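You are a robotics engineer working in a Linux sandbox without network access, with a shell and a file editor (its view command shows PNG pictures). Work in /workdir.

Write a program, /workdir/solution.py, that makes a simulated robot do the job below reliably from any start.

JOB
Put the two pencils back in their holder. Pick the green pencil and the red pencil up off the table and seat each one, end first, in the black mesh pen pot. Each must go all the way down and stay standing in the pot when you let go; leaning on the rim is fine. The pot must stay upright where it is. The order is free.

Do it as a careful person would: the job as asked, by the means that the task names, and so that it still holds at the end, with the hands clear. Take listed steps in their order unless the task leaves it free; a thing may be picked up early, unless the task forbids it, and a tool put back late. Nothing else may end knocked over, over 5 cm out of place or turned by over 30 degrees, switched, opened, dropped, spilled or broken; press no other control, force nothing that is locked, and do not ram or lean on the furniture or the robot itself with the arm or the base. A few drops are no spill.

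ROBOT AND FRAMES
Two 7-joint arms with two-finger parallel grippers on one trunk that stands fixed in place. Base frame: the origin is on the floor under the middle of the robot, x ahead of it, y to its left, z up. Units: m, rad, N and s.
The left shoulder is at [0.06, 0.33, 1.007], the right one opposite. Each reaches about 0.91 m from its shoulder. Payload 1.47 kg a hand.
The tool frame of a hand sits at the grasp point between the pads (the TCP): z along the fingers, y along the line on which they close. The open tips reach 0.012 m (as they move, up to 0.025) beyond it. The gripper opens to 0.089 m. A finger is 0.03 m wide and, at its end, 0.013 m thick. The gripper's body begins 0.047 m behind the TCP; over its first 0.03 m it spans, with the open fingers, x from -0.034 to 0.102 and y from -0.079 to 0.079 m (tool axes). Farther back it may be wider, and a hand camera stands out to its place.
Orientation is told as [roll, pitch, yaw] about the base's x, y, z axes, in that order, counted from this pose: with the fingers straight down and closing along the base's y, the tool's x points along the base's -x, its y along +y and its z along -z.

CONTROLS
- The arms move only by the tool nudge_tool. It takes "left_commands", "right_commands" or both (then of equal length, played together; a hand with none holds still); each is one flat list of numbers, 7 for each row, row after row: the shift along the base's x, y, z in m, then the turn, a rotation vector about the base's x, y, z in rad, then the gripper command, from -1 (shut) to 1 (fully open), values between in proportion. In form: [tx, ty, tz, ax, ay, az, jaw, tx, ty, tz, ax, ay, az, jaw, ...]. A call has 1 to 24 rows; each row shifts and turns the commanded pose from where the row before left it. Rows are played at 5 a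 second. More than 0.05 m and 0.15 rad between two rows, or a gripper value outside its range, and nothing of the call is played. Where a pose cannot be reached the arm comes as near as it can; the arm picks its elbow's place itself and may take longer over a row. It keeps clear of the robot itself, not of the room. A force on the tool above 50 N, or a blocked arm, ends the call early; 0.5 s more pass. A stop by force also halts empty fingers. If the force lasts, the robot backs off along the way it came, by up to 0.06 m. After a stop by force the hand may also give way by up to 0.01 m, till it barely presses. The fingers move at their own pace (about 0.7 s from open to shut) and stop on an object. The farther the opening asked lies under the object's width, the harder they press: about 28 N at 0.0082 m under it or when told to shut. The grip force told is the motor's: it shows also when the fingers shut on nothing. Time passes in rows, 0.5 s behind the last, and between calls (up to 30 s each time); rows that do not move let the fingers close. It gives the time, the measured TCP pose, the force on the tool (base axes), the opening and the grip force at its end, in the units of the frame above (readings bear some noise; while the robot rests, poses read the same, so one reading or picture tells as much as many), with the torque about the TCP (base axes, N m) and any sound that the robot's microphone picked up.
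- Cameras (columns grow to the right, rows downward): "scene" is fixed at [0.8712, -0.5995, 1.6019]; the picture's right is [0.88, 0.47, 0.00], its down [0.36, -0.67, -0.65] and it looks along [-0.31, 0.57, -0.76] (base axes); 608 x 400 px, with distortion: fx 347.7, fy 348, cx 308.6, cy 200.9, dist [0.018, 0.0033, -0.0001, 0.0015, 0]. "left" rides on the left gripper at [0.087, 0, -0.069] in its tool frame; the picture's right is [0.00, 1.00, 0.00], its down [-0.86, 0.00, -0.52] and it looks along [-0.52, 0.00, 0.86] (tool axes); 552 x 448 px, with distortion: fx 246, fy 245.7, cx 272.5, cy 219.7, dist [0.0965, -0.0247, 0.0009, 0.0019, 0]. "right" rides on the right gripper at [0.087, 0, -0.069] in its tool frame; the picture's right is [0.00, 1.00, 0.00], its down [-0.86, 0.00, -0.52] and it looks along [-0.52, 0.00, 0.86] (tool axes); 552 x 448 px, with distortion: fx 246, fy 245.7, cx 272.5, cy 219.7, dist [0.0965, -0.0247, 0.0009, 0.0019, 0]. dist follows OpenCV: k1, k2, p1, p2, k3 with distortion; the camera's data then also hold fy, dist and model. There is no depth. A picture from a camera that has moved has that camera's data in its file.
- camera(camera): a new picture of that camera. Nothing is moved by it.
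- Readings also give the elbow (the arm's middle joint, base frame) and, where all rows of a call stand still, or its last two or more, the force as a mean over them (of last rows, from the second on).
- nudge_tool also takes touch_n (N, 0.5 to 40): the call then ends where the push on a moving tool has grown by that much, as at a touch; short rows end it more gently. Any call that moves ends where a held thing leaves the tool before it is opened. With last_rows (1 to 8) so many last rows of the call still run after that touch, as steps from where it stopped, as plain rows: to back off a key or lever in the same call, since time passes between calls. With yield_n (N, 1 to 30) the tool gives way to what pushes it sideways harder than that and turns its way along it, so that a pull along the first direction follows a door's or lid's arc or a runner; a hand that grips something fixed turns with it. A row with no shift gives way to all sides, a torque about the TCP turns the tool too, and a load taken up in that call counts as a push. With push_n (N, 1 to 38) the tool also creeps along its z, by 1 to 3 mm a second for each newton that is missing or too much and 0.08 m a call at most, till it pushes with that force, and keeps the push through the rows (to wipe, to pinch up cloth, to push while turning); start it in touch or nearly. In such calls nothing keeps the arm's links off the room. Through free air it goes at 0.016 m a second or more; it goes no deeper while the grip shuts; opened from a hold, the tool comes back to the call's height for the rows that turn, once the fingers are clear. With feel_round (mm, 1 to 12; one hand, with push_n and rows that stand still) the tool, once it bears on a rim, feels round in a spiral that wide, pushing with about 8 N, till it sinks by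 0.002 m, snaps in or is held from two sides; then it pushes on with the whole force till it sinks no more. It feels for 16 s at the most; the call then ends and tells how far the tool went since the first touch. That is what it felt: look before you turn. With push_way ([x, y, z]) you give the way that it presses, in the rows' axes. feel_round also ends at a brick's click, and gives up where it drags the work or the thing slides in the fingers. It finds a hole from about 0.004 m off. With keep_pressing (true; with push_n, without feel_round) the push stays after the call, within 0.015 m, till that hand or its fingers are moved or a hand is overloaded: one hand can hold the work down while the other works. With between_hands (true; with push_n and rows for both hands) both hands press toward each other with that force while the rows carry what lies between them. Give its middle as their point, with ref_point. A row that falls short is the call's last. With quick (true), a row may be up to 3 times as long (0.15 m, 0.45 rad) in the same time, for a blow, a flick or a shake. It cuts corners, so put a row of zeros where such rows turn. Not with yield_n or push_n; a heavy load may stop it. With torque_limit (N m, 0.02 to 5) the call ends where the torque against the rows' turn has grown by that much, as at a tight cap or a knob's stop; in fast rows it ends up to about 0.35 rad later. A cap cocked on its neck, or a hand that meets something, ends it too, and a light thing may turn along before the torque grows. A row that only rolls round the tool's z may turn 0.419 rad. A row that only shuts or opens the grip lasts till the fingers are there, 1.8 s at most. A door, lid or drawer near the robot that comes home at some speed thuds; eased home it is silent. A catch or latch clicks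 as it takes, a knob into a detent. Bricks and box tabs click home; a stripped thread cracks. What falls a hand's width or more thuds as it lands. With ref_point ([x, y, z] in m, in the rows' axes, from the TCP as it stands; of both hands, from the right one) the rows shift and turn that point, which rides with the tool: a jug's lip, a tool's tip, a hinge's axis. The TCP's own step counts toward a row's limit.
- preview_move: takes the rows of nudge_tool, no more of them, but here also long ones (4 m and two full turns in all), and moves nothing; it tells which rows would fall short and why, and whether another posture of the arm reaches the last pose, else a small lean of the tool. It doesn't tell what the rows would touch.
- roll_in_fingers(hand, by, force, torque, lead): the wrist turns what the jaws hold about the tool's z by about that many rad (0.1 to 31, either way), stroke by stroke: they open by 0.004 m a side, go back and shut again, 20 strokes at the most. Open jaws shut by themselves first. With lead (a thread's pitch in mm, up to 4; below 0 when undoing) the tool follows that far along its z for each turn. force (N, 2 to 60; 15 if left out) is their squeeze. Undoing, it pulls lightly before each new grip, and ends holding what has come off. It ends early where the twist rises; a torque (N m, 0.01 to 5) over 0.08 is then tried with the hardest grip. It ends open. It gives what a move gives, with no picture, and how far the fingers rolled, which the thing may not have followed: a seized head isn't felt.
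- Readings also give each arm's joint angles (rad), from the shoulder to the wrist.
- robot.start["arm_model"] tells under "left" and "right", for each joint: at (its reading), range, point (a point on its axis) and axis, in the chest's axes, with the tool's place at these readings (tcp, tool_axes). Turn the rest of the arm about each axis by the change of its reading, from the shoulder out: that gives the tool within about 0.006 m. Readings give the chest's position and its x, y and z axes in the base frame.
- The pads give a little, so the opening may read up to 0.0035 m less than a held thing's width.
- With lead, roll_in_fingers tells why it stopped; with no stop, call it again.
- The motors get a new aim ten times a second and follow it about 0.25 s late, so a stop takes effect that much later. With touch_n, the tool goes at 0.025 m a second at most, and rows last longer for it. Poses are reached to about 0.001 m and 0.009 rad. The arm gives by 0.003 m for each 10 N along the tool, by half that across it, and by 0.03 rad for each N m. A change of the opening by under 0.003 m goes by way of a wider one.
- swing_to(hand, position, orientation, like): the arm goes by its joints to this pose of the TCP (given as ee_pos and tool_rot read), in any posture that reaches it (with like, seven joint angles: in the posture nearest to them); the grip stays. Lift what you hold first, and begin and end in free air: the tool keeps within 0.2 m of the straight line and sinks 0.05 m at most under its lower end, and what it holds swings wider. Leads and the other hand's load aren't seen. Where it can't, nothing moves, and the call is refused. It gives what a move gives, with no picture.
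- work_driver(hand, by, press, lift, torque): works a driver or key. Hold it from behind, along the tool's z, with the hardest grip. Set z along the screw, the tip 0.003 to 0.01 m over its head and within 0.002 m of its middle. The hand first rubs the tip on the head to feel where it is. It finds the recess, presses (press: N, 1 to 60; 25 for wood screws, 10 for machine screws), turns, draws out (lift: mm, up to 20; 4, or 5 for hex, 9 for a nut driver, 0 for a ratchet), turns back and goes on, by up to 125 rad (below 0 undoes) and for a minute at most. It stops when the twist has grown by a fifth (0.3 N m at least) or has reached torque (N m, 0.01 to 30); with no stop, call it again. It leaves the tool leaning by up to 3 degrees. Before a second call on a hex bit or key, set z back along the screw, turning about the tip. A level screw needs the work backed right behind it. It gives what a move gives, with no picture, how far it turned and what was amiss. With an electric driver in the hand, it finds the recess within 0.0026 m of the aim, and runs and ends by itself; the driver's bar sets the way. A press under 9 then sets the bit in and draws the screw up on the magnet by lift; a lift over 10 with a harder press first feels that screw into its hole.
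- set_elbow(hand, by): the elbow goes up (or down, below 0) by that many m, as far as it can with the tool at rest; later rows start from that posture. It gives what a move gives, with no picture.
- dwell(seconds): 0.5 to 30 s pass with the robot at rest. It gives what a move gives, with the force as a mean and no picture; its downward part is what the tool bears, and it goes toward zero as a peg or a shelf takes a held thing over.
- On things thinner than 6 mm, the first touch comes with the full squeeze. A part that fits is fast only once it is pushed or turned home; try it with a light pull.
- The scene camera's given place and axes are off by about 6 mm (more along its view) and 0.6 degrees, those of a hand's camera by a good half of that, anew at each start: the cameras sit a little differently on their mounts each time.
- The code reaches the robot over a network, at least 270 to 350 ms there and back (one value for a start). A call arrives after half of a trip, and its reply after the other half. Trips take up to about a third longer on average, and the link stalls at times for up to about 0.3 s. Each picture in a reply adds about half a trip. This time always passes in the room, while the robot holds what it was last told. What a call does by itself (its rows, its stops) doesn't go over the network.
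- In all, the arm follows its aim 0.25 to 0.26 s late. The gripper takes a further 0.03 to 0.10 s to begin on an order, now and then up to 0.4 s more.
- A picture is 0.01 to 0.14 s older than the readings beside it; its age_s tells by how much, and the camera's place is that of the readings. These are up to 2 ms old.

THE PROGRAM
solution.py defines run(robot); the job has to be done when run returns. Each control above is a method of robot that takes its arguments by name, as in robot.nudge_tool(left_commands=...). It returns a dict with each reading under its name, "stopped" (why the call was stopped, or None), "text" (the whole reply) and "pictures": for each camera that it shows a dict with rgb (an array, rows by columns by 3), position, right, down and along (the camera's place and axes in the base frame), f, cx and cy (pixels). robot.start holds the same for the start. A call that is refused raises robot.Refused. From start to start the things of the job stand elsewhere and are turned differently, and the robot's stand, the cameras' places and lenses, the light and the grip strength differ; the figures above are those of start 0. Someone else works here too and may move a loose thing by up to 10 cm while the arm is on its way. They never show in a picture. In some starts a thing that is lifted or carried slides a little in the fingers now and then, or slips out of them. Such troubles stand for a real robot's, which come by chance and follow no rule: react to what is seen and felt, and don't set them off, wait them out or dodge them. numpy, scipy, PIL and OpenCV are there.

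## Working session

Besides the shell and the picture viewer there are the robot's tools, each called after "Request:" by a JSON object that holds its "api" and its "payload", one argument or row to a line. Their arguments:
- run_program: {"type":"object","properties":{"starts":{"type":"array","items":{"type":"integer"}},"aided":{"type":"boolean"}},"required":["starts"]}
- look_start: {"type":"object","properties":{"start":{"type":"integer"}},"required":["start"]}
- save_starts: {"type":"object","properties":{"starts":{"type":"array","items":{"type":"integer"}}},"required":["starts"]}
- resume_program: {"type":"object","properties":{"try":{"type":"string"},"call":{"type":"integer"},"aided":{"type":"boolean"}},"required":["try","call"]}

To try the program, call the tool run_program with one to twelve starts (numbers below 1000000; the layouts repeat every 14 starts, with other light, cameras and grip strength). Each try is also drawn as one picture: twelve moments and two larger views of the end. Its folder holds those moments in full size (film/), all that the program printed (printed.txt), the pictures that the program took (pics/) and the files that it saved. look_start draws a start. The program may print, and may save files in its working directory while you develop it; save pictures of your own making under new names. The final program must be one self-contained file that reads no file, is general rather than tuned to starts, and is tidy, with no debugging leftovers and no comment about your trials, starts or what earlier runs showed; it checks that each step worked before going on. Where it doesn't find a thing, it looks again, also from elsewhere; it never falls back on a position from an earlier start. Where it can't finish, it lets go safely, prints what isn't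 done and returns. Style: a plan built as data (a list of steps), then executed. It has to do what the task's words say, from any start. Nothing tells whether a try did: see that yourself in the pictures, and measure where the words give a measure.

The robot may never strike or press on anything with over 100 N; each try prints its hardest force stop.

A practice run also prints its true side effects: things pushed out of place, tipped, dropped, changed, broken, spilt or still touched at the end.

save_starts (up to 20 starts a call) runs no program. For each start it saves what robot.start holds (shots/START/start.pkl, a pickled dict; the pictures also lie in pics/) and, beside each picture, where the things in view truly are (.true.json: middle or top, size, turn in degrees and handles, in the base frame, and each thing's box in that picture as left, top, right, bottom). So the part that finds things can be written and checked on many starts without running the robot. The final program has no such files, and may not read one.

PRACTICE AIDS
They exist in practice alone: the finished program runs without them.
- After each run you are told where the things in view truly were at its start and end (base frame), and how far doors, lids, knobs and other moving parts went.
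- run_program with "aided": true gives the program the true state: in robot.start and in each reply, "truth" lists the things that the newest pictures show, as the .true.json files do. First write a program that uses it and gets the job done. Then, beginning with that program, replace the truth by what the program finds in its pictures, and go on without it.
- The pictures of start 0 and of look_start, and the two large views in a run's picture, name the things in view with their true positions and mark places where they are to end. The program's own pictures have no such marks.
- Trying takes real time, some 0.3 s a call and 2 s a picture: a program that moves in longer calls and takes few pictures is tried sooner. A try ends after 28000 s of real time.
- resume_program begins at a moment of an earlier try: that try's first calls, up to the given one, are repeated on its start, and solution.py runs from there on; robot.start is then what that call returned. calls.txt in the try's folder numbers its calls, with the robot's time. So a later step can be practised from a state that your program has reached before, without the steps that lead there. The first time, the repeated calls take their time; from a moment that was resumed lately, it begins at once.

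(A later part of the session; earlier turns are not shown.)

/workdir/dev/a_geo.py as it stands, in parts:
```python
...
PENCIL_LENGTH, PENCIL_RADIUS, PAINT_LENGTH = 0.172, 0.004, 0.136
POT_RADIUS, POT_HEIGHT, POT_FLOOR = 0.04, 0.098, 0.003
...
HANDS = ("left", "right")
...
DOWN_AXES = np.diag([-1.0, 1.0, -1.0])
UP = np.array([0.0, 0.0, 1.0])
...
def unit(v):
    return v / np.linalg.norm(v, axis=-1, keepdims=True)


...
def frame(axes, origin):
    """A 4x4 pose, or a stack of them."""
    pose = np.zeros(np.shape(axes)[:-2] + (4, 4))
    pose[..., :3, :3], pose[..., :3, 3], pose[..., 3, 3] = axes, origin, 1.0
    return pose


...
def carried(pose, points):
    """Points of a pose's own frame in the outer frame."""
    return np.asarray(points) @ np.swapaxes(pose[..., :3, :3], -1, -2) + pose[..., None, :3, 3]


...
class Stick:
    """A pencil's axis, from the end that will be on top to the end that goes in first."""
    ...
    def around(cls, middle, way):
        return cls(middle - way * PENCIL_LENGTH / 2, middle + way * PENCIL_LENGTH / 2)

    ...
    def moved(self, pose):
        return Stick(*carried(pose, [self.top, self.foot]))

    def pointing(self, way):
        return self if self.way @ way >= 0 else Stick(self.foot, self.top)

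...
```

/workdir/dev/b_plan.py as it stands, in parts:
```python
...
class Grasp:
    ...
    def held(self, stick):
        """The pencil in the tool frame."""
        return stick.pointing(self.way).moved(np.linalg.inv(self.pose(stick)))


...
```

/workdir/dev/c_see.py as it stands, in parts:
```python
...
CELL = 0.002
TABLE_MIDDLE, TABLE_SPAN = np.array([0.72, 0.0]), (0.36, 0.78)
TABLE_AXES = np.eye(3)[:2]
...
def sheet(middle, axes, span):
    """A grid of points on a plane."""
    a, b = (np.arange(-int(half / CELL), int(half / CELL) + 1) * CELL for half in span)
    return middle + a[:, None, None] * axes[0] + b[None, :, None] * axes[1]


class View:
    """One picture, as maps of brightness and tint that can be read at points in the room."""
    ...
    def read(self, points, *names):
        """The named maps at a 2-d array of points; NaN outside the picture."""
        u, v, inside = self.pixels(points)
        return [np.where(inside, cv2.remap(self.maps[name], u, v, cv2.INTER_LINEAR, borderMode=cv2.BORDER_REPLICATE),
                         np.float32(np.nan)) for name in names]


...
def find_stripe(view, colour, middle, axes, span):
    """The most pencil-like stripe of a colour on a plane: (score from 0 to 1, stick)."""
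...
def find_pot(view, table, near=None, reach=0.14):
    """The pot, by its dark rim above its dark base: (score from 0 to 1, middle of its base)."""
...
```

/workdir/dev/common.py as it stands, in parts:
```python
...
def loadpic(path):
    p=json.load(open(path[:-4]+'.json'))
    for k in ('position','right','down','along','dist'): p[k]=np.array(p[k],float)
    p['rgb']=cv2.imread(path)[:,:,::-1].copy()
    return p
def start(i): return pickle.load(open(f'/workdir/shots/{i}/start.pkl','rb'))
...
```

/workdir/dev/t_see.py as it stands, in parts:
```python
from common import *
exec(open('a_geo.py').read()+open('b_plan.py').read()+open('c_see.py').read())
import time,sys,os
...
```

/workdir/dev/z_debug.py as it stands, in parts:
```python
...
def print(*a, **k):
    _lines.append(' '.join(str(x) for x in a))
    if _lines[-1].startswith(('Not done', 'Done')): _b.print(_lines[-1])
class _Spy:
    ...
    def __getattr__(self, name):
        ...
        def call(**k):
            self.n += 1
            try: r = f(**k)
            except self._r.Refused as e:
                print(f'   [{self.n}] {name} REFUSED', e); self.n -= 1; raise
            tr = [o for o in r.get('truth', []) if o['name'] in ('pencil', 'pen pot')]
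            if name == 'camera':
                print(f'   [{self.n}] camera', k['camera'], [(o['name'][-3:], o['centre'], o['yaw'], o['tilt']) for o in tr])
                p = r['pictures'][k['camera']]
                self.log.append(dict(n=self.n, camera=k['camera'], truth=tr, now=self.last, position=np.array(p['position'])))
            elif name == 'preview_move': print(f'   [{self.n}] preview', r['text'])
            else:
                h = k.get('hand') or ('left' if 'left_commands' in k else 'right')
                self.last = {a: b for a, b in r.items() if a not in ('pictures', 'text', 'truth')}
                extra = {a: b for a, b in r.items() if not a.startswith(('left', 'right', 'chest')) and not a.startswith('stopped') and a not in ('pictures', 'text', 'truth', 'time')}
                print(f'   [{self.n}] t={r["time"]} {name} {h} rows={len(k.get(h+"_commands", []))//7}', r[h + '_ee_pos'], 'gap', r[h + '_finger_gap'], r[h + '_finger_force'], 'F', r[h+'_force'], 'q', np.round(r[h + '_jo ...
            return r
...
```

```bash
cd /workdir/runs; for s in 2 7 9; do echo == $s; grep -v "^swing\|camera\|^World" 005_start$s/debug.txt | cut -c1-230 | head -24; grep camera 005_start$s/debug.txt | tail -2 | cut -c1-100; done; echo; grep -h "^World\|no route\|^green\|^red" 005_start5/debug.txt 005_start11/debug.txt | cut -c1-330
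```

```text
== 2
green left Grasp(way=array([0.9607, 0.2775, 0.    ]), tilt=0.5, flip=1, back=0.027) Seat(heading=np.float64(-1.3523525033771024), lean=0.25, aside=0.0)
   [1] t=9.4 swing_to left rows=0 [0.7452, 0.1319, 1.0394] gap 0.0888 0.0 F [0.6, -0.6, -0.3] q [ 0.48  0.55 -0.18  1.26 -0.23  0.95  0.73]  
   [2] t=16.1 swing_to right rows=0 [0.5274, -0.1355, 1.0366] gap 0.0888 0.1 F [-0.4, 0.4, 0.6] q [ 0.18 -0.25  0.14  2.3   0.48  0.6   2.37]  
   [3] t=18.7 nudge_tool left rows=5 [0.7998, 0.114, 0.9001] gap 0.0888 0.1 F [-0.9, 0.4, 0.1] q [ 0.46  0.88 -0.18  1.1  -0.23  0.77  0.78]  
look 0.925267219543457 [0.8731 0.1182 0.764 ] 0.011562976682405296
pot 0.6345994472503662 [0.672 0.018 0.76 ]
   [6] t=22.1 nudge_tool left rows=3 [0.7998, 0.1141, 0.9003] gap 0.0274 0.0 F [0.2, -0.4, -0.5] q [ 0.46  0.88 -0.18  1.1  -0.23  0.77  0.78]  
   [7] t=24.6 nudge_tool left rows=4 [0.8145, 0.1014, 0.8015] gap 0.0274 0.1 F [-0.3, -0.2, -0.7] q [ 0.45  1.11 -0.18  0.98 -0.22  0.67  0.82]  
look2 0.8357077836990356 [0.8221 0.1655 0.764 ] 0.07149323889132284
   [9] t=27.5 nudge_tool left rows=2 [0.7656, 0.1472, 0.7971] gap 0.0274 0.1 F [-0.8, 0.4, 0.5] q [ 0.48  0.87 -0.24  1.44 -0.26  0.46  0.88]  
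   [10] t=30.1 nudge_tool left rows=8 [0.765, 0.1482, 0.7893] gap 0.0274 0.0 F [-0.9, 0.6, 0.9] q [ 0.48  0.88 -0.24  1.45 -0.27  0.44  0.88] stopped in row 8 (left hand): the force on the tool changed by as much as was asked; the
touch True 0.0001690528736776331
   [11] t=32.5 nudge_tool left rows=3 [0.7643, 0.1495, 0.7892] gap 0.0076 28.4 F [-0.3, 0.7, 0.5] q [ 0.48  0.88 -0.24  1.45 -0.27  0.44  0.88]  
gap 0.0076
   [13] t=34.9 nudge_tool left rows=4 [0.7623, 0.1479, 0.8338] gap 0.0076 28.1 F [0.2, -0.1, 0.2] q [ 0.48  0.79 -0.24  1.47 -0.27  0.51  0.85]  
gap 0.0076
   [15] preview every row is in reach
carry [ True] True True
   [16] t=39.6 nudge_tool left rows=16 [0.689, 0.0354, 1.0211] gap 0.0 22.2 F [-0.7, 0.4, 0.3] q [0.31 0.48 0.   1.42 0.63 0.92 1.55] stopped in row 15 (left hand): the held thing left the tool; the commanded pose is now the measu
Traceback (most recent call last):
  File "solution.py", line 777, in run
    try: _run(spy)
         ~~~~^^^^^
  File "solution.py", line 725, in run
   [12] camera left [('cil', [0.816, 0.166, 0.764], 18.0, 78), ('pot', [0.676, 0.02, 0.809], 20.0, 0
== 7
green left Grasp(way=array([0.5963, 0.8028, 0.    ]), tilt=0.5, flip=-1, back=0.027) Seat(heading=np.float64(-1.4727087500413756), lean=0.25, aside=0.0)
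   [1] t=11.6 swing_to left rows=0 [0.7235, 0.1834, 1.0388] gap 0.0886 0.0 F [-0.7, 0.0, 0.9] q [ 0.52  0.64 -0.24  1.06 -0.34  1.31 -1.82]  
   [2] t=13.7 swing_to right rows=0 [0.4544, -0.0517, 1.0367] gap 0.0889 0.0 F [-0.1, 0.1, 0.1] q [ 1.   -0.24 -0.21  2.24 -0.66  0.89 -1.86]  
   [3] t=16.2 nudge_tool left rows=5 [0.7786, 0.1726, 0.9009] gap 0.0886 0.1 F [-0.4, -1.1, -0.7] q [ 0.45  0.96 -0.22  0.9  -0.33  1.15 -1.75]  
look 0.8661896586418152 [0.8311 0.2116 0.764 ] 0.007104609089442644
pot 0.5512475371360779 [ 0.664 -0.074  0.76 ]
   [6] t=20.0 nudge_tool left rows=3 [0.7785, 0.1716, 0.9009] gap 0.0276 0.0 F [-0.3, -0.4, 0.1] q [ 0.45  0.96 -0.22  0.9  -0.33  1.15 -1.75]  
   [7] t=21.8 nudge_tool left rows=4 [0.7942, 0.1632, 0.8039] gap 0.0276 0.1 F [-0.2, -0.7, 0.4] q [ 0.43  1.19 -0.21  0.76 -0.33  1.08 -1.7 ]  
look2 0.4719412624835968 [0.834 0.214 0.764] 0.0038446134514936387
   [9] t=23.6 nudge_tool left rows=1 [0.7984, 0.1658, 0.797] gap 0.0276 0.1 F [0.4, 0.3, -0.2] q [ 0.42  1.24 -0.2   0.68 -0.32  1.1  -1.71]  
   [10] t=25.9 nudge_tool left rows=8 [0.7991, 0.1668, 0.7892] gap 0.0276 0.1 F [-0.7, 0.3, 0.9] q [ 0.42  1.26 -0.2   0.67 -0.32  1.1  -1.7 ] stopped in row 7 (left hand): the force on the tool changed by as much as was asked; th
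touch True 6.905287367764412e-05
   [11] t=27.8 nudge_tool left rows=3 [0.7991, 0.1667, 0.7892] gap 0.0076 23.1 F [-1.6, -0.7, -0.5] q [ 0.42  1.26 -0.2   0.67 -0.32  1.1  -1.7 ]  
gap 0.0076
   [13] t=30.1 nudge_tool left rows=4 [0.7967, 0.1662, 0.8329] gap 0.0 18.9 F [0.4, 0.2, -0.3] q [ 0.42  1.18 -0.2   0.71 -0.33  1.14 -1.74]  
gap 0.0
   [15] preview every row is in reach
carry [ True] True True
   [16] t=32.1 nudge_tool left rows=15 [0.7964, 0.1672, 0.8318] gap 0.0 18.7 F [-0.5, 0.3, -1.0] q [ 0.42  1.17 -0.2   0.72 -0.33  1.14 -1.74] stopped in row 1 (left hand): the held thing left the tool; the commanded pose is now t
Traceback (most recent call last):
  File "solution.py", line 777, in run
    try: _run(spy)
         ~~~~^^^^^
  File "solution.py", line 725, in run
   [12] camera left [('cil', [0.828, 0.205, 0.764], 53.0, 1), ('pot', [0.677, -0.076, 0.809], 87.0, 
== 9
green left Grasp(way=array([0.1829, 0.9831, 0.    ]), tilt=0.0, flip=-1, back=0.04) Seat(heading=np.float64(-0.5041108563000137), lean=0.25, aside=0.0)
   [1] t=14.0 swing_to left rows=0 [0.5216, 0.1613, 1.0346] gap 0.0887 0.1 F [0.6, 0.2, 0.2] q [ 0.01  0.05  0.35  1.79 -0.02  1.31 -1.4 ]  
   [2] t=20.0 swing_to right rows=0 [0.5635, -0.191, 1.0361] gap 0.0888 0.0 F [1.2, 0.1, 0.1] q [ 0.06 -0.12  0.07  2.13  0.6   0.83  1.93]  
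   [3] t=21.9 nudge_tool left rows=5 [0.5757, 0.1432, 0.8932] gap 0.0887 0.1 F [-0.1, -0.6, -0.6] q [ 0.05  0.35  0.33  1.83 -0.13  0.98 -1.32]  
look 0.9209364056587219 [0.6019 0.1784 0.764 ] 0.008810182072973268
pot 0.7085673809051514 [ 0.676 -0.016  0.76 ]
   [6] t=25.0 nudge_tool left rows=3 [0.5756, 0.1436, 0.8937] gap 0.0276 0.0 F [-0.3, -0.2, 0.0] q [ 0.05  0.35  0.33  1.83 -0.13  0.98 -1.32]  
   [7] t=26.8 nudge_tool left rows=4 [0.5913, 0.1325, 0.7987] gap 0.0276 0.2 F [-0.6, -0.6, 0.0] q [ 0.09  0.55  0.29  1.82 -0.22  0.8  -1.26]  
look2 0.8115003705024719 [0.6022 0.1784 0.764 ] 0.0004518747426567091
   [9] t=28.7 nudge_tool left rows=1 [0.5929, 0.1324, 0.7933] gap 0.0276 0.0 F [-0.6, -0.2, 0.2] q [ 0.09  0.56  0.29  1.82 -0.22  0.79 -1.26]  
   [10] t=31.3 nudge_tool left rows=9 [0.5952, 0.1318, 0.785] gap 0.0276 0.1 F [0.2, -0.3, 0.3] q [ 0.1   0.59  0.29  1.8  -0.22  0.78 -1.25] stopped in row 9 (left hand): the force on the tool changed by as much as was asked; the
touch True 0.0
   [11] t=33.1 nudge_tool left rows=3 [0.5952, 0.1318, 0.7851] gap 0.0076 28.1 F [0.4, -0.2, -0.2] q [ 0.1   0.59  0.28  1.81 -0.22  0.78 -1.25]  
gap 0.0076
   [13] t=35.2 nudge_tool left rows=4 [0.5927, 0.1345, 0.8319] gap 0.0076 28.2 F [-0.1, -0.2, 0.4] q [ 0.08  0.5   0.31  1.8  -0.19  0.87 -1.28]  
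gap 0.0076
   [15] preview every row is in reach
carry [ True] True True
   [16] t=38.5 nudge_tool left rows=14 [0.6414, 0.0492, 0.9615] gap 0.0 22.3 F [-1.0, 0.1, 0.5] q [ 0.18  0.27  0.28  2.   -0.09  0.25 -0.64] stopped in row 9 (left hand): the held thing left the tool; the commanded pose is now th
Traceback (most recent call last):
  File "solution.py", line 777, in run
    try: _run(spy)
         ~~~~^^^^^
  File "solution.py", line 725, in run
   [12] camera left [('cil', [0.605, 0.185, 0.764], -100.0, 0), ('pot', [0.68, -0.018, 0.809], -154.

World(table=0.76, pot=array([ 0.69 , -0.028,  0.76 ]), lying={'green': Stick(top=array([0.626 , 0.0335, 0.764 ]), foot=array([0.798 , 0.0376, 0.764 ])), 'red': Stick(top=array([ 0.5842, -0.1619,  0.764 ]), foot=array([0.5756, 0.0099, 0.764 ]))}, standing={})
no route green
red right Grasp(way=array([-0.0499,  0.9988,  0.    ]), tilt=0.0, flip=-1, back=0.04) Seat(heading=np.float64(0.4471075180463215), lean=0.25, aside=0.0)
World(table=0.76, pot=array([ 0.676, -0.15 ,  0.76 ]), lying={'green': Stick(top=array([0.7551, 0.0455, 0.764 ]), foot=array([0.5994, 0.1186, 0.764 ])), 'red': Stick(top=array([ 0.5272, -0.1957,  0.764 ]), foot=array([ 0.6087, -0.0442,  0.764 ]))}, standing={})
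green left Grasp(way=array([-0.9051,  0.4252,  0.    ]), tilt=0.0, flip=-1, back=0.04) Seat(heading=np.float64(-0.6619814624199956), lean=0.25, aside=0.0)
```

```bash
cd /workdir/dev; cat > inhand.py <<'EOF'
from common import *
import sys,glob
from scipy.spatial.transform import Rotation as Rot
R0=np.diag([-1.,1,-1])
for d in sys.argv[1:]:
  for dd in sorted(glob.glob(f'/workdir/runs/{d}')):
    log=pickle.load(open(dd+'/log.pkl','rb')); print(dd); last=None
    for e in log:
        if not e['now']: continue
        for h in ('left','right'):
            if 0.003<e['now'][h+'_finger_gap']<0.012 and e['now']['time']!=last:
                R=Rot.from_euler('xyz',e['now'][h+'_tool_rot']).as_matrix()@R0; p=np.array(e['now'][h+'_ee_pos'])
                P=[o for o in e['truth'] if o['name']=='pencil']
                if not P: continue
                o=max(P,key=lambda o:o['centre'][2]-0.3*np.linalg.norm(np.array(o['centre'])-p)); last=e['now']['time']
                print('  ',e['n'],h,'mid in tool',R.T@(np.array(o['centre'])-p),'tilt',o['tilt'],e['now'][h+'_finger_gap'])
EOF
python3 inhand.py '005_start[1458]'
```

```text
/workdir/runs/005_start1
   12 left mid in tool [-0.0483 -0.0005  0.0212] tilt 1 0.0076
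   14 left mid in tool [-0.0477 -0.0001  0.0212] tilt 1 0.0076
   18 left mid in tool [-0.0486  0.0002  0.0219] tilt 76 0.0076
   22 left mid in tool [-0.0484  0.0005  0.0213] tilt 76 0.0076
   24 left mid in tool [-0.0481  0.0005  0.0209] tilt 76 0.0073
   43 right mid in tool [-0.039   0.0001  0.0217] tilt 2 0.0075
   45 right mid in tool [-0.0389  0.0002  0.0208] tilt 2 0.0075
   48 right mid in tool [-0.0397 -0.0003  0.0212] tilt 84 0.0075
   53 right mid in tool [-0.0385 -0.0005  0.0211] tilt 84 0.0075
   55 right mid in tool [-0.0389 -0.0003  0.0214] tilt 84 0.0075
/workdir/runs/005_start4
   12 left mid in tool [-0.0528  0.      0.0211] tilt 0 0.0078
   14 left mid in tool [-0.0528 -0.0001  0.0216] tilt 0 0.0078
   17 left mid in tool [-0.0531 -0.0001  0.0209] tilt 75 0.0078
   21 left mid in tool [-0.0528 -0.0004  0.0212] tilt 76 0.0078
   23 left mid in tool [-0.0531  0.0002  0.0214] tilt 76 0.0078
   43 right mid in tool [-0.0487 -0.0004  0.0213] tilt 2 0.0079
   45 right mid in tool [-0.0487  0.0001  0.0216] tilt 2 0.0079
   48 right mid in tool [-0.048   0.0006  0.0215] tilt 79 0.0079
   53 right mid in tool [-0.0485 -0.0001  0.0209] tilt 78 0.0079
   55 right mid in tool [-0.0491  0.0001  0.0206] tilt 78 0.0079
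/workdir/runs/005_start5
   12 right mid in tool [-0.0505  0.0003  0.0214] tilt 4 0.007
   14 right mid in tool [-0.0513 -0.0004  0.0206] tilt 4 0.007
   17 right mid in tool [-0.051  -0.0005  0.0219] tilt 76 0.007
   21 right mid in tool [-0.0504  0.0005  0.0216] tilt 76 0.007
   23 right mid in tool [-0.0505 -0.0001  0.0205] tilt 75 0.0069
/workdir/runs/005_start8
   12 left mid in tool [-0.0409  0.      0.0211] tilt 1 0.0079
   14 left mid in tool [-0.0412 -0.      0.0211] tilt 1 0.0079
   17 left mid in tool [-0.0408 -0.0002  0.0211] tilt 76 0.0079
   21 left mid in tool [-0.0409  0.0001  0.0212] tilt 76 0.0079
   23 left mid in tool [-0.0403 -0.0003  0.0207] tilt 75 0.0079
   43 right mid in tool [-0.0481 -0.0006  0.0207] tilt 11 0.0072
   45 right mid in tool [-0.0481 -0.0007  0.0199] tilt 11 0.0072
   48 right mid in tool [-0.0477  0.0008  0.0211] tilt 78 0.0072
   53 right mid in tool [-0.0477 -0.0003  0.0205] tilt 78 0.0067
   55 right mid in tool [-0.0477  0.0001  0.0202] tilt 78 0.0067
```

```bash
cd /workdir/dev; cat >> c_see.py <<'EOF'


def find_held(view, colour, pose, held):
    """The pencil in a hand, looked for in the plane between the pads: (score, stick in the tool frame)."""
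    axes = np.array([pose[:3, 0], pose[:3, 2]])
    score, stick = find_stripe(view, colour, held.moved(pose).middle, axes, (0.17, 0.17))
    stick = stick.moved(np.linalg.inv(pose)).pointing(held.way)
    at_pads = np.linalg.norm(stick.points(60) - [0, 0, 0.012], axis=1).min() < 0.032
    return score * at_pads, stick


def find_standing(views, colour, pot):
    """A pencil with its foot on the pot's floor, as two of the views show it: (score from 0 to 1, stick)."""
    painted = []
    for view in views:
        score, seen = find_pot(view, pot[2], pot, 0.04)
        if score > POT_FAINT:
            size = int(0.024 * view.picture["f"] / np.linalg.norm(pot - view.eye)) | 1
            ridge = cv2.morphologyEx(view.maps[colour], cv2.MORPH_TOPHAT,
                                     cv2.getStructuringElement(cv2.MORPH_ELLIPSE, (size, size)))
            view.maps["paint"] = cv2.GaussianBlur(np.clip((ridge - 0.04) / 0.14, 0, 1), (0, 0), size / 12)
            painted.append((view, seen))
    if len(painted) < 2:
        return 0.0, None
    spots = np.array([(x, y, 0) for x, y in itertools.product(np.arange(-8, 9) * 0.0042, repeat=2)
                      if np.hypot(x, y) < POT_RADIUS - PENCIL_RADIUS])
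    feet = np.repeat(spots, len(spots), 0) + POT_FLOOR * UP
    ways = unit(np.tile(spots, (len(spots), 1)) + POT_HEIGHT * UP - feet)
    points = feet + np.linspace(0.025, 0.15, 14)[:, None, None] * ways
    weights = np.linspace(0.5, 1.5, 14) / 14
    scores = np.sort([weights @ np.nan_to_num(view.read((seen + points).reshape(-1, len(spots), 3), "paint")[0])
                      .reshape(14, -1) for view, seen in painted], 0)
    best = (scores[-2] + 0.5 * scores.sum(0)).argmax()
    return float(scores[-2, best]), Stick(pot + feet[best] + PENCIL_LENGTH * ways[best], pot + feet[best])


class TableMap:
    """Where the table is bare: some view shows it pale and grey there, and none shows another colour."""

    def __init__(self, views, table):
        self.grid = sheet(np.append(TABLE_MIDDLE, table), TABLE_AXES, TABLE_SPAN)
        pale, coloured = np.zeros((2,) + self.grid.shape[:2], bool)
        for view in views:
            light, warm, yellow = view.read(self.grid, "light", "warm", "yellow")
            grey = np.hypot(warm, yellow) < 0.2
            pale |= grey & (light > -0.7)
            coloured |= ~grey & (light > -1.3)
        bare = cv2.medianBlur((pale & ~coloured).astype(np.uint8), 19)
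        self.room = CELL * cv2.distanceTransform(np.pad(bare, 1), cv2.DIST_L2, 5)[1:-1, 1:-1]

    def room_at(self, points):
        """How far points are from the nearest edge or clutter."""
        cells = np.rint((points - self.grid[0, 0])[..., :2] / CELL).astype(int)
        return self.room[tuple(np.moveaxis(np.clip(cells, 0, np.array(self.room.shape) - 1), -1, 0))]

    def front_edge(self):
        return self.grid[np.argmax((self.room > 0).sum(1) * CELL > 0.4), 0, 0]


POT_FAINT = 0.2
EOF
cat > t_rec.py <<'EOF'
from common import *
exec(open('a_geo.py').read()+open('b_plan.py').read()+open('c_see.py').read())
import sys,glob,os,time
def load(dd):
    log=pickle.load(open(dd+'/log.pkl','rb'))
    fs=[f for f in sorted(glob.glob(dd+'/pics/*.png')) if not os.path.basename(f).startswith('000')]
    assert len(fs)==len(log),(len(fs),len(log))
    for e,f in zip(log,fs): e['file']=f
    return log
def pose(now,h): return frame(Rotation.from_euler('xyz',now[h+'_tool_rot']).as_matrix()@DOWN_AXES,now[h+'_ee_pos'])
if __name__=='__main__':
 for d in sys.argv[1:]:
  for dd in sorted(glob.glob(f'/workdir/runs/{d}')):
    log=load(dd); print(dd)
    for k,e in enumerate(log):
        now=e['now']; P=[o for o in e['truth'] if o['name']=='pencil']; pot=[o for o in e['truth'] if o['name']=='pen pot']
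        for h in HANDS:
            if 0.003<now[h+'_finger_gap']<0.012 and e['camera']!=h and len(P)==2 and pot:
                T=pose(now,h); i=int(np.argmin([np.linalg.norm(np.array(o['centre'])-T[:3,3]+0.05*UP) for o in P])); c=('green','red')[i]
                mid=carried(np.linalg.inv(T),[P[i]['centre']])[0]; v=View(loadpic(e['file']))
                way=unit(mid-[0.012*-np.sign(mid[0])*(mid[2]>0.025),0,0.021])
                sc,st=find_held(v,c,T,Stick.around(mid,way)); ps,pp=find_pot(v,0.76,np.array(pot[0]['centre']))
                print('  ',e['n'],e['camera'],c,'z %.2f'%T[2,3],'held %.2f'%sc,'err',((st.middle-mid)*1000).round(0),'ang %.1f'%np.degrees(np.arctan2(st.way[2],abs(st.way[0]))),'pot %.2f'%ps,((pp-pot[0]['centre'])[:2]*1000).round(0))
        if e['camera']=='scene' and min(now[h+'_finger_gap'] for h in HANDS)>0.02 and len(P)==2:
            vs=[View(loadpic(x['file'])) for x in log[k-2:k+1]]
            for c,o in zip(('green','red'),P):
                t=time.time(); sc,st=find_standing(vs,c,np.array(pot[0]['centre'][:2]+[0.76]))
                print('   STAND',e['n'],c,'%.2f'%sc,'true z',o['centre'][2],'err',None if st is None else ((st.middle-o['centre'])*1000).round(0),'%.1fs'%(time.time()-t),[round(find_pot(v,0.76,np.array(pot[0]['centre']),0.04)[0],2) for v in vs])
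EOF
python3 t_rec.py 004_start0 '005_start[1458]'
python3 - <<'EOF'
from common import *
exec(open('a_geo.py').read()+open('b_plan.py').read()+open('c_see.py').read())
ims=[]
for i in range(40):
    s=start(i); m=TableMap([View(p) for p in s['pictures'].values()],0.76)
    im=np.clip(m.room/0.12*200+55*(m.room>0),0,255).astype(np.uint8)[::-3,::-3].copy(); cv2.putText(im,'%d %.3f'%(i,m.front_edge()),(5,115),0,0.45,255); ims.append(np.pad(im,2,constant_values=128))
cv2.imwrite('../m0.png',np.vstack([np.hstack(ims[j:j+5]) for j in range(0,40,5)]))
EOF
```

```text
/workdir/runs/004_start0
   18 right green z 1.03 held 0.79 err [-7. -0.  4.] ang 20.5 pot 0.63 [ 0. -6.]
   19 scene green z 1.03 held 0.65 err [ -2.   0. -20.] ang 20.5 pot 0.57 [-18.  10.]
   21 right green z 0.92 held 0.79 err [-33.   0.  14.] ang 20.8 pot 0.52 [ 0. -4.]
   23 right green z 0.90 held 0.79 err [-27.   0.  12.] ang 20.3 pot 0.46 [ 0. -4.]
   STAND 28 green 0.86 true z 0.834 err [-1.  2.  2.] 0.7s [0.33, 0.57, 0.51]
   STAND 28 red 0.03 true z 0.764 err [-103.  299.   74.] 0.5s [0.33, 0.57, 0.51]
   49 left red z 1.08 held 0.66 err [-5. -0.  1.] ang 11.2 pot 0.60 [0. 4.]
   50 scene red z 1.08 held 0.87 err [ -2.   0. -19.] ang 11.1 pot 0.57 [-18.  10.]
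   53 left red z 0.92 held 0.63 err [-45.  -0.   8.] ang 12.6 pot 0.52 [-2.  2.]
   55 left red z 0.91 held 0.64 err [-36.   0.   6.] ang 11.8 pot 0.27 [-2.  2.]
   STAND 60 green 0.30 true z 0.834 err [-3. -5. -1.] 0.4s [0.07, 0.62, 0.38]
   STAND 60 red 0.08 true z 0.836 err [-0. -4.  0.] 0.3s [0.07, 0.62, 0.38]
/workdir/runs/005_start1
   19 right green z 1.02 held 0.64 err [ 8.  0. -0.] ang -0.0 pot 0.67 [2. 0.]
   20 scene green z 1.02 held 0.56 err [2. 0. 9.] ang 1.1 pot 0.65 [10.  0.]
   22 right green z 0.91 held 0.66 err [3. 0. 1.] ang 0.8 pot 0.67 [2. 0.]
   24 right green z 0.90 held 0.67 err [-37.   0.   2.] ang 0.5 pot 0.66 [2. 0.]
   STAND 29 green 0.84 true z 0.836 err [-3. -2. -2.] 0.3s [0.01, 0.62, 0.59]
   STAND 29 red 0.00 true z 0.764 err [ 44. 357.  75.] 0.3s [0.01, 0.62, 0.59]
   49 left red z 1.07 held 0.60 err [ 4. -0.  2.] ang -0.6 pot 0.58 [2. 4.]
   50 scene red z 1.07 held 0.60 err [ 4. -0.  9.] ang 0.4 pot 0.44 [12.  0.]
   53 left red z 0.91 held 0.58 err [2. 0. 2.] ang -0.2 pot 0.59 [2. 4.]
   55 left red z 0.89 held 0.44 err [1. 0. 2.] ang 0.1 pot 0.53 [2. 4.]
   STAND 60 green 0.83 true z 0.836 err [-4.  4.  1.] 0.4s [0.09, 0.54, 0.41]
   STAND 60 red 0.57 true z 0.836 err [-3. -3.  0.] 0.4s [0.09, 0.54, 0.41]
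/workdir/runs/005_start4
   18 right green z 1.02 held 0.65 err [-0. -0.  3.] ang -0.4 pot 0.47 [-2. -6.]
   19 scene green z 1.02 held 0.36 err [-1. -0. -1.] ang 0.0 pot 0.60 [ 2. 10.]
   21 right green z 0.91 held 0.63 err [-39.   0.   2.] ang -0.2 pot 0.50 [-2. -6.]
   23 right green z 0.90 held 0.64 err [-38.   0.   2.] ang -0.1 pot 0.50 [-2. -6.]
   STAND 28 green 0.82 true z 0.836 err [-2.  3. -2.] 0.3s [0.04, 0.45, 0.56]
   STAND 28 red 0.00 true z 0.764 err [-12. 310.  85.] 0.4s [0.04, 0.45, 0.56]
   49 left red z 1.07 held 0.69 err [-4.  0.  0.] ang -0.3 pot 0.52 [2. 4.]
   50 scene red z 1.07 held 0.66 err [-12.  -0.  -2.] ang -0.3 pot 0.40 [ 2. 10.]
   53 left red z 0.91 held 0.66 err [-14.   0.   0.] ang 0.3 pot 0.46 [2. 4.]
   55 left red z 0.90 held 0.65 err [-25.   0.   1.] ang 0.3 pot 0.36 [2. 4.]
   STAND 60 green 0.18 true z 0.836 err [ -2. -10.   1.] 0.4s [0.13, 0.46, 0.34]
   STAND 60 red 0.86 true z 0.835 err [-2. -3.  2.] 0.3s [0.13, 0.46, 0.34]
/workdir/runs/005_start5
   18 left red z 1.02 held 0.63 err [-30.  -0.  -1.] ang -0.3 pot 0.59 [-6.  6.]
   19 scene red z 1.02 held 0.77 err [-6. -0.  6.] ang -0.7 pot 0.70 [ 8. 20.]
   21 left red z 0.91 held 0.64 err [-2. -0. -2.] ang -0.1 pot 0.61 [-6.  6.]
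   23 left red z 0.90 held 0.65 err [-1.  0. -1.] ang -0.9 pot 0.57 [-6.  6.]
   STAND 28 green 0.00 true z 0.764 err [-10. -76.  74.] 0.3s [0.01, 0.55, 0.62]
   STAND 28 red 0.72 true z 0.836 err [-3. -3. -2.] 0.3s [0.01, 0.55, 0.62]
/workdir/runs/005_start8
   18 right green z 1.02 held 0.65 err [-5.  0.  4.] ang 0.5 pot 0.63 [ 4. -8.]
   19 scene green z 1.02 held 0.51 err [2. 0. 4.] ang 1.1 pot 0.18 [ 6. -4.]
   21 right green z 0.91 held 0.68 err [-50.   0.   6.] ang 0.9 pot 0.67 [ 4. -8.]
   23 right green z 0.89 held 0.66 err [-45.  -0.   7.] ang 0.7 pot 0.55 [ 4. -8.]
   STAND 28 green 0.73 true z 0.834 err [-1.  4.  0.] 0.3s [0.08, 0.6, 0.39]
   STAND 28 red 0.00 true z 0.764 err [126. 483.  76.] 0.3s [0.08, 0.6, 0.39]
   49 left red z 1.07 held 0.64 err [ 6. -0.  2.] ang -0.4 pot 0.62 [-2. 10.]
   50 scene red z 1.07 held 0.60 err [14. -0.  5.] ang 0.2 pot 0.34 [ 6. -6.]
   53 left red z 0.91 held 0.59 err [-1.  0.  2.] ang -0.4 pot 0.64 [-2. 10.]
   55 left red z 0.90 held 0.49 err [-2. -0.  2.] ang -0.5 pot 0.61 [-2.  8.]
   STAND 60 green 0.86 true z 0.835 err [-9. 11.  4.] 0.4s [0.05, 0.57, 0.31]
   STAND 60 red 0.67 true z 0.837 err [-11.  11.   2.] 0.3s [0.05, 0.57, 0.31]
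```

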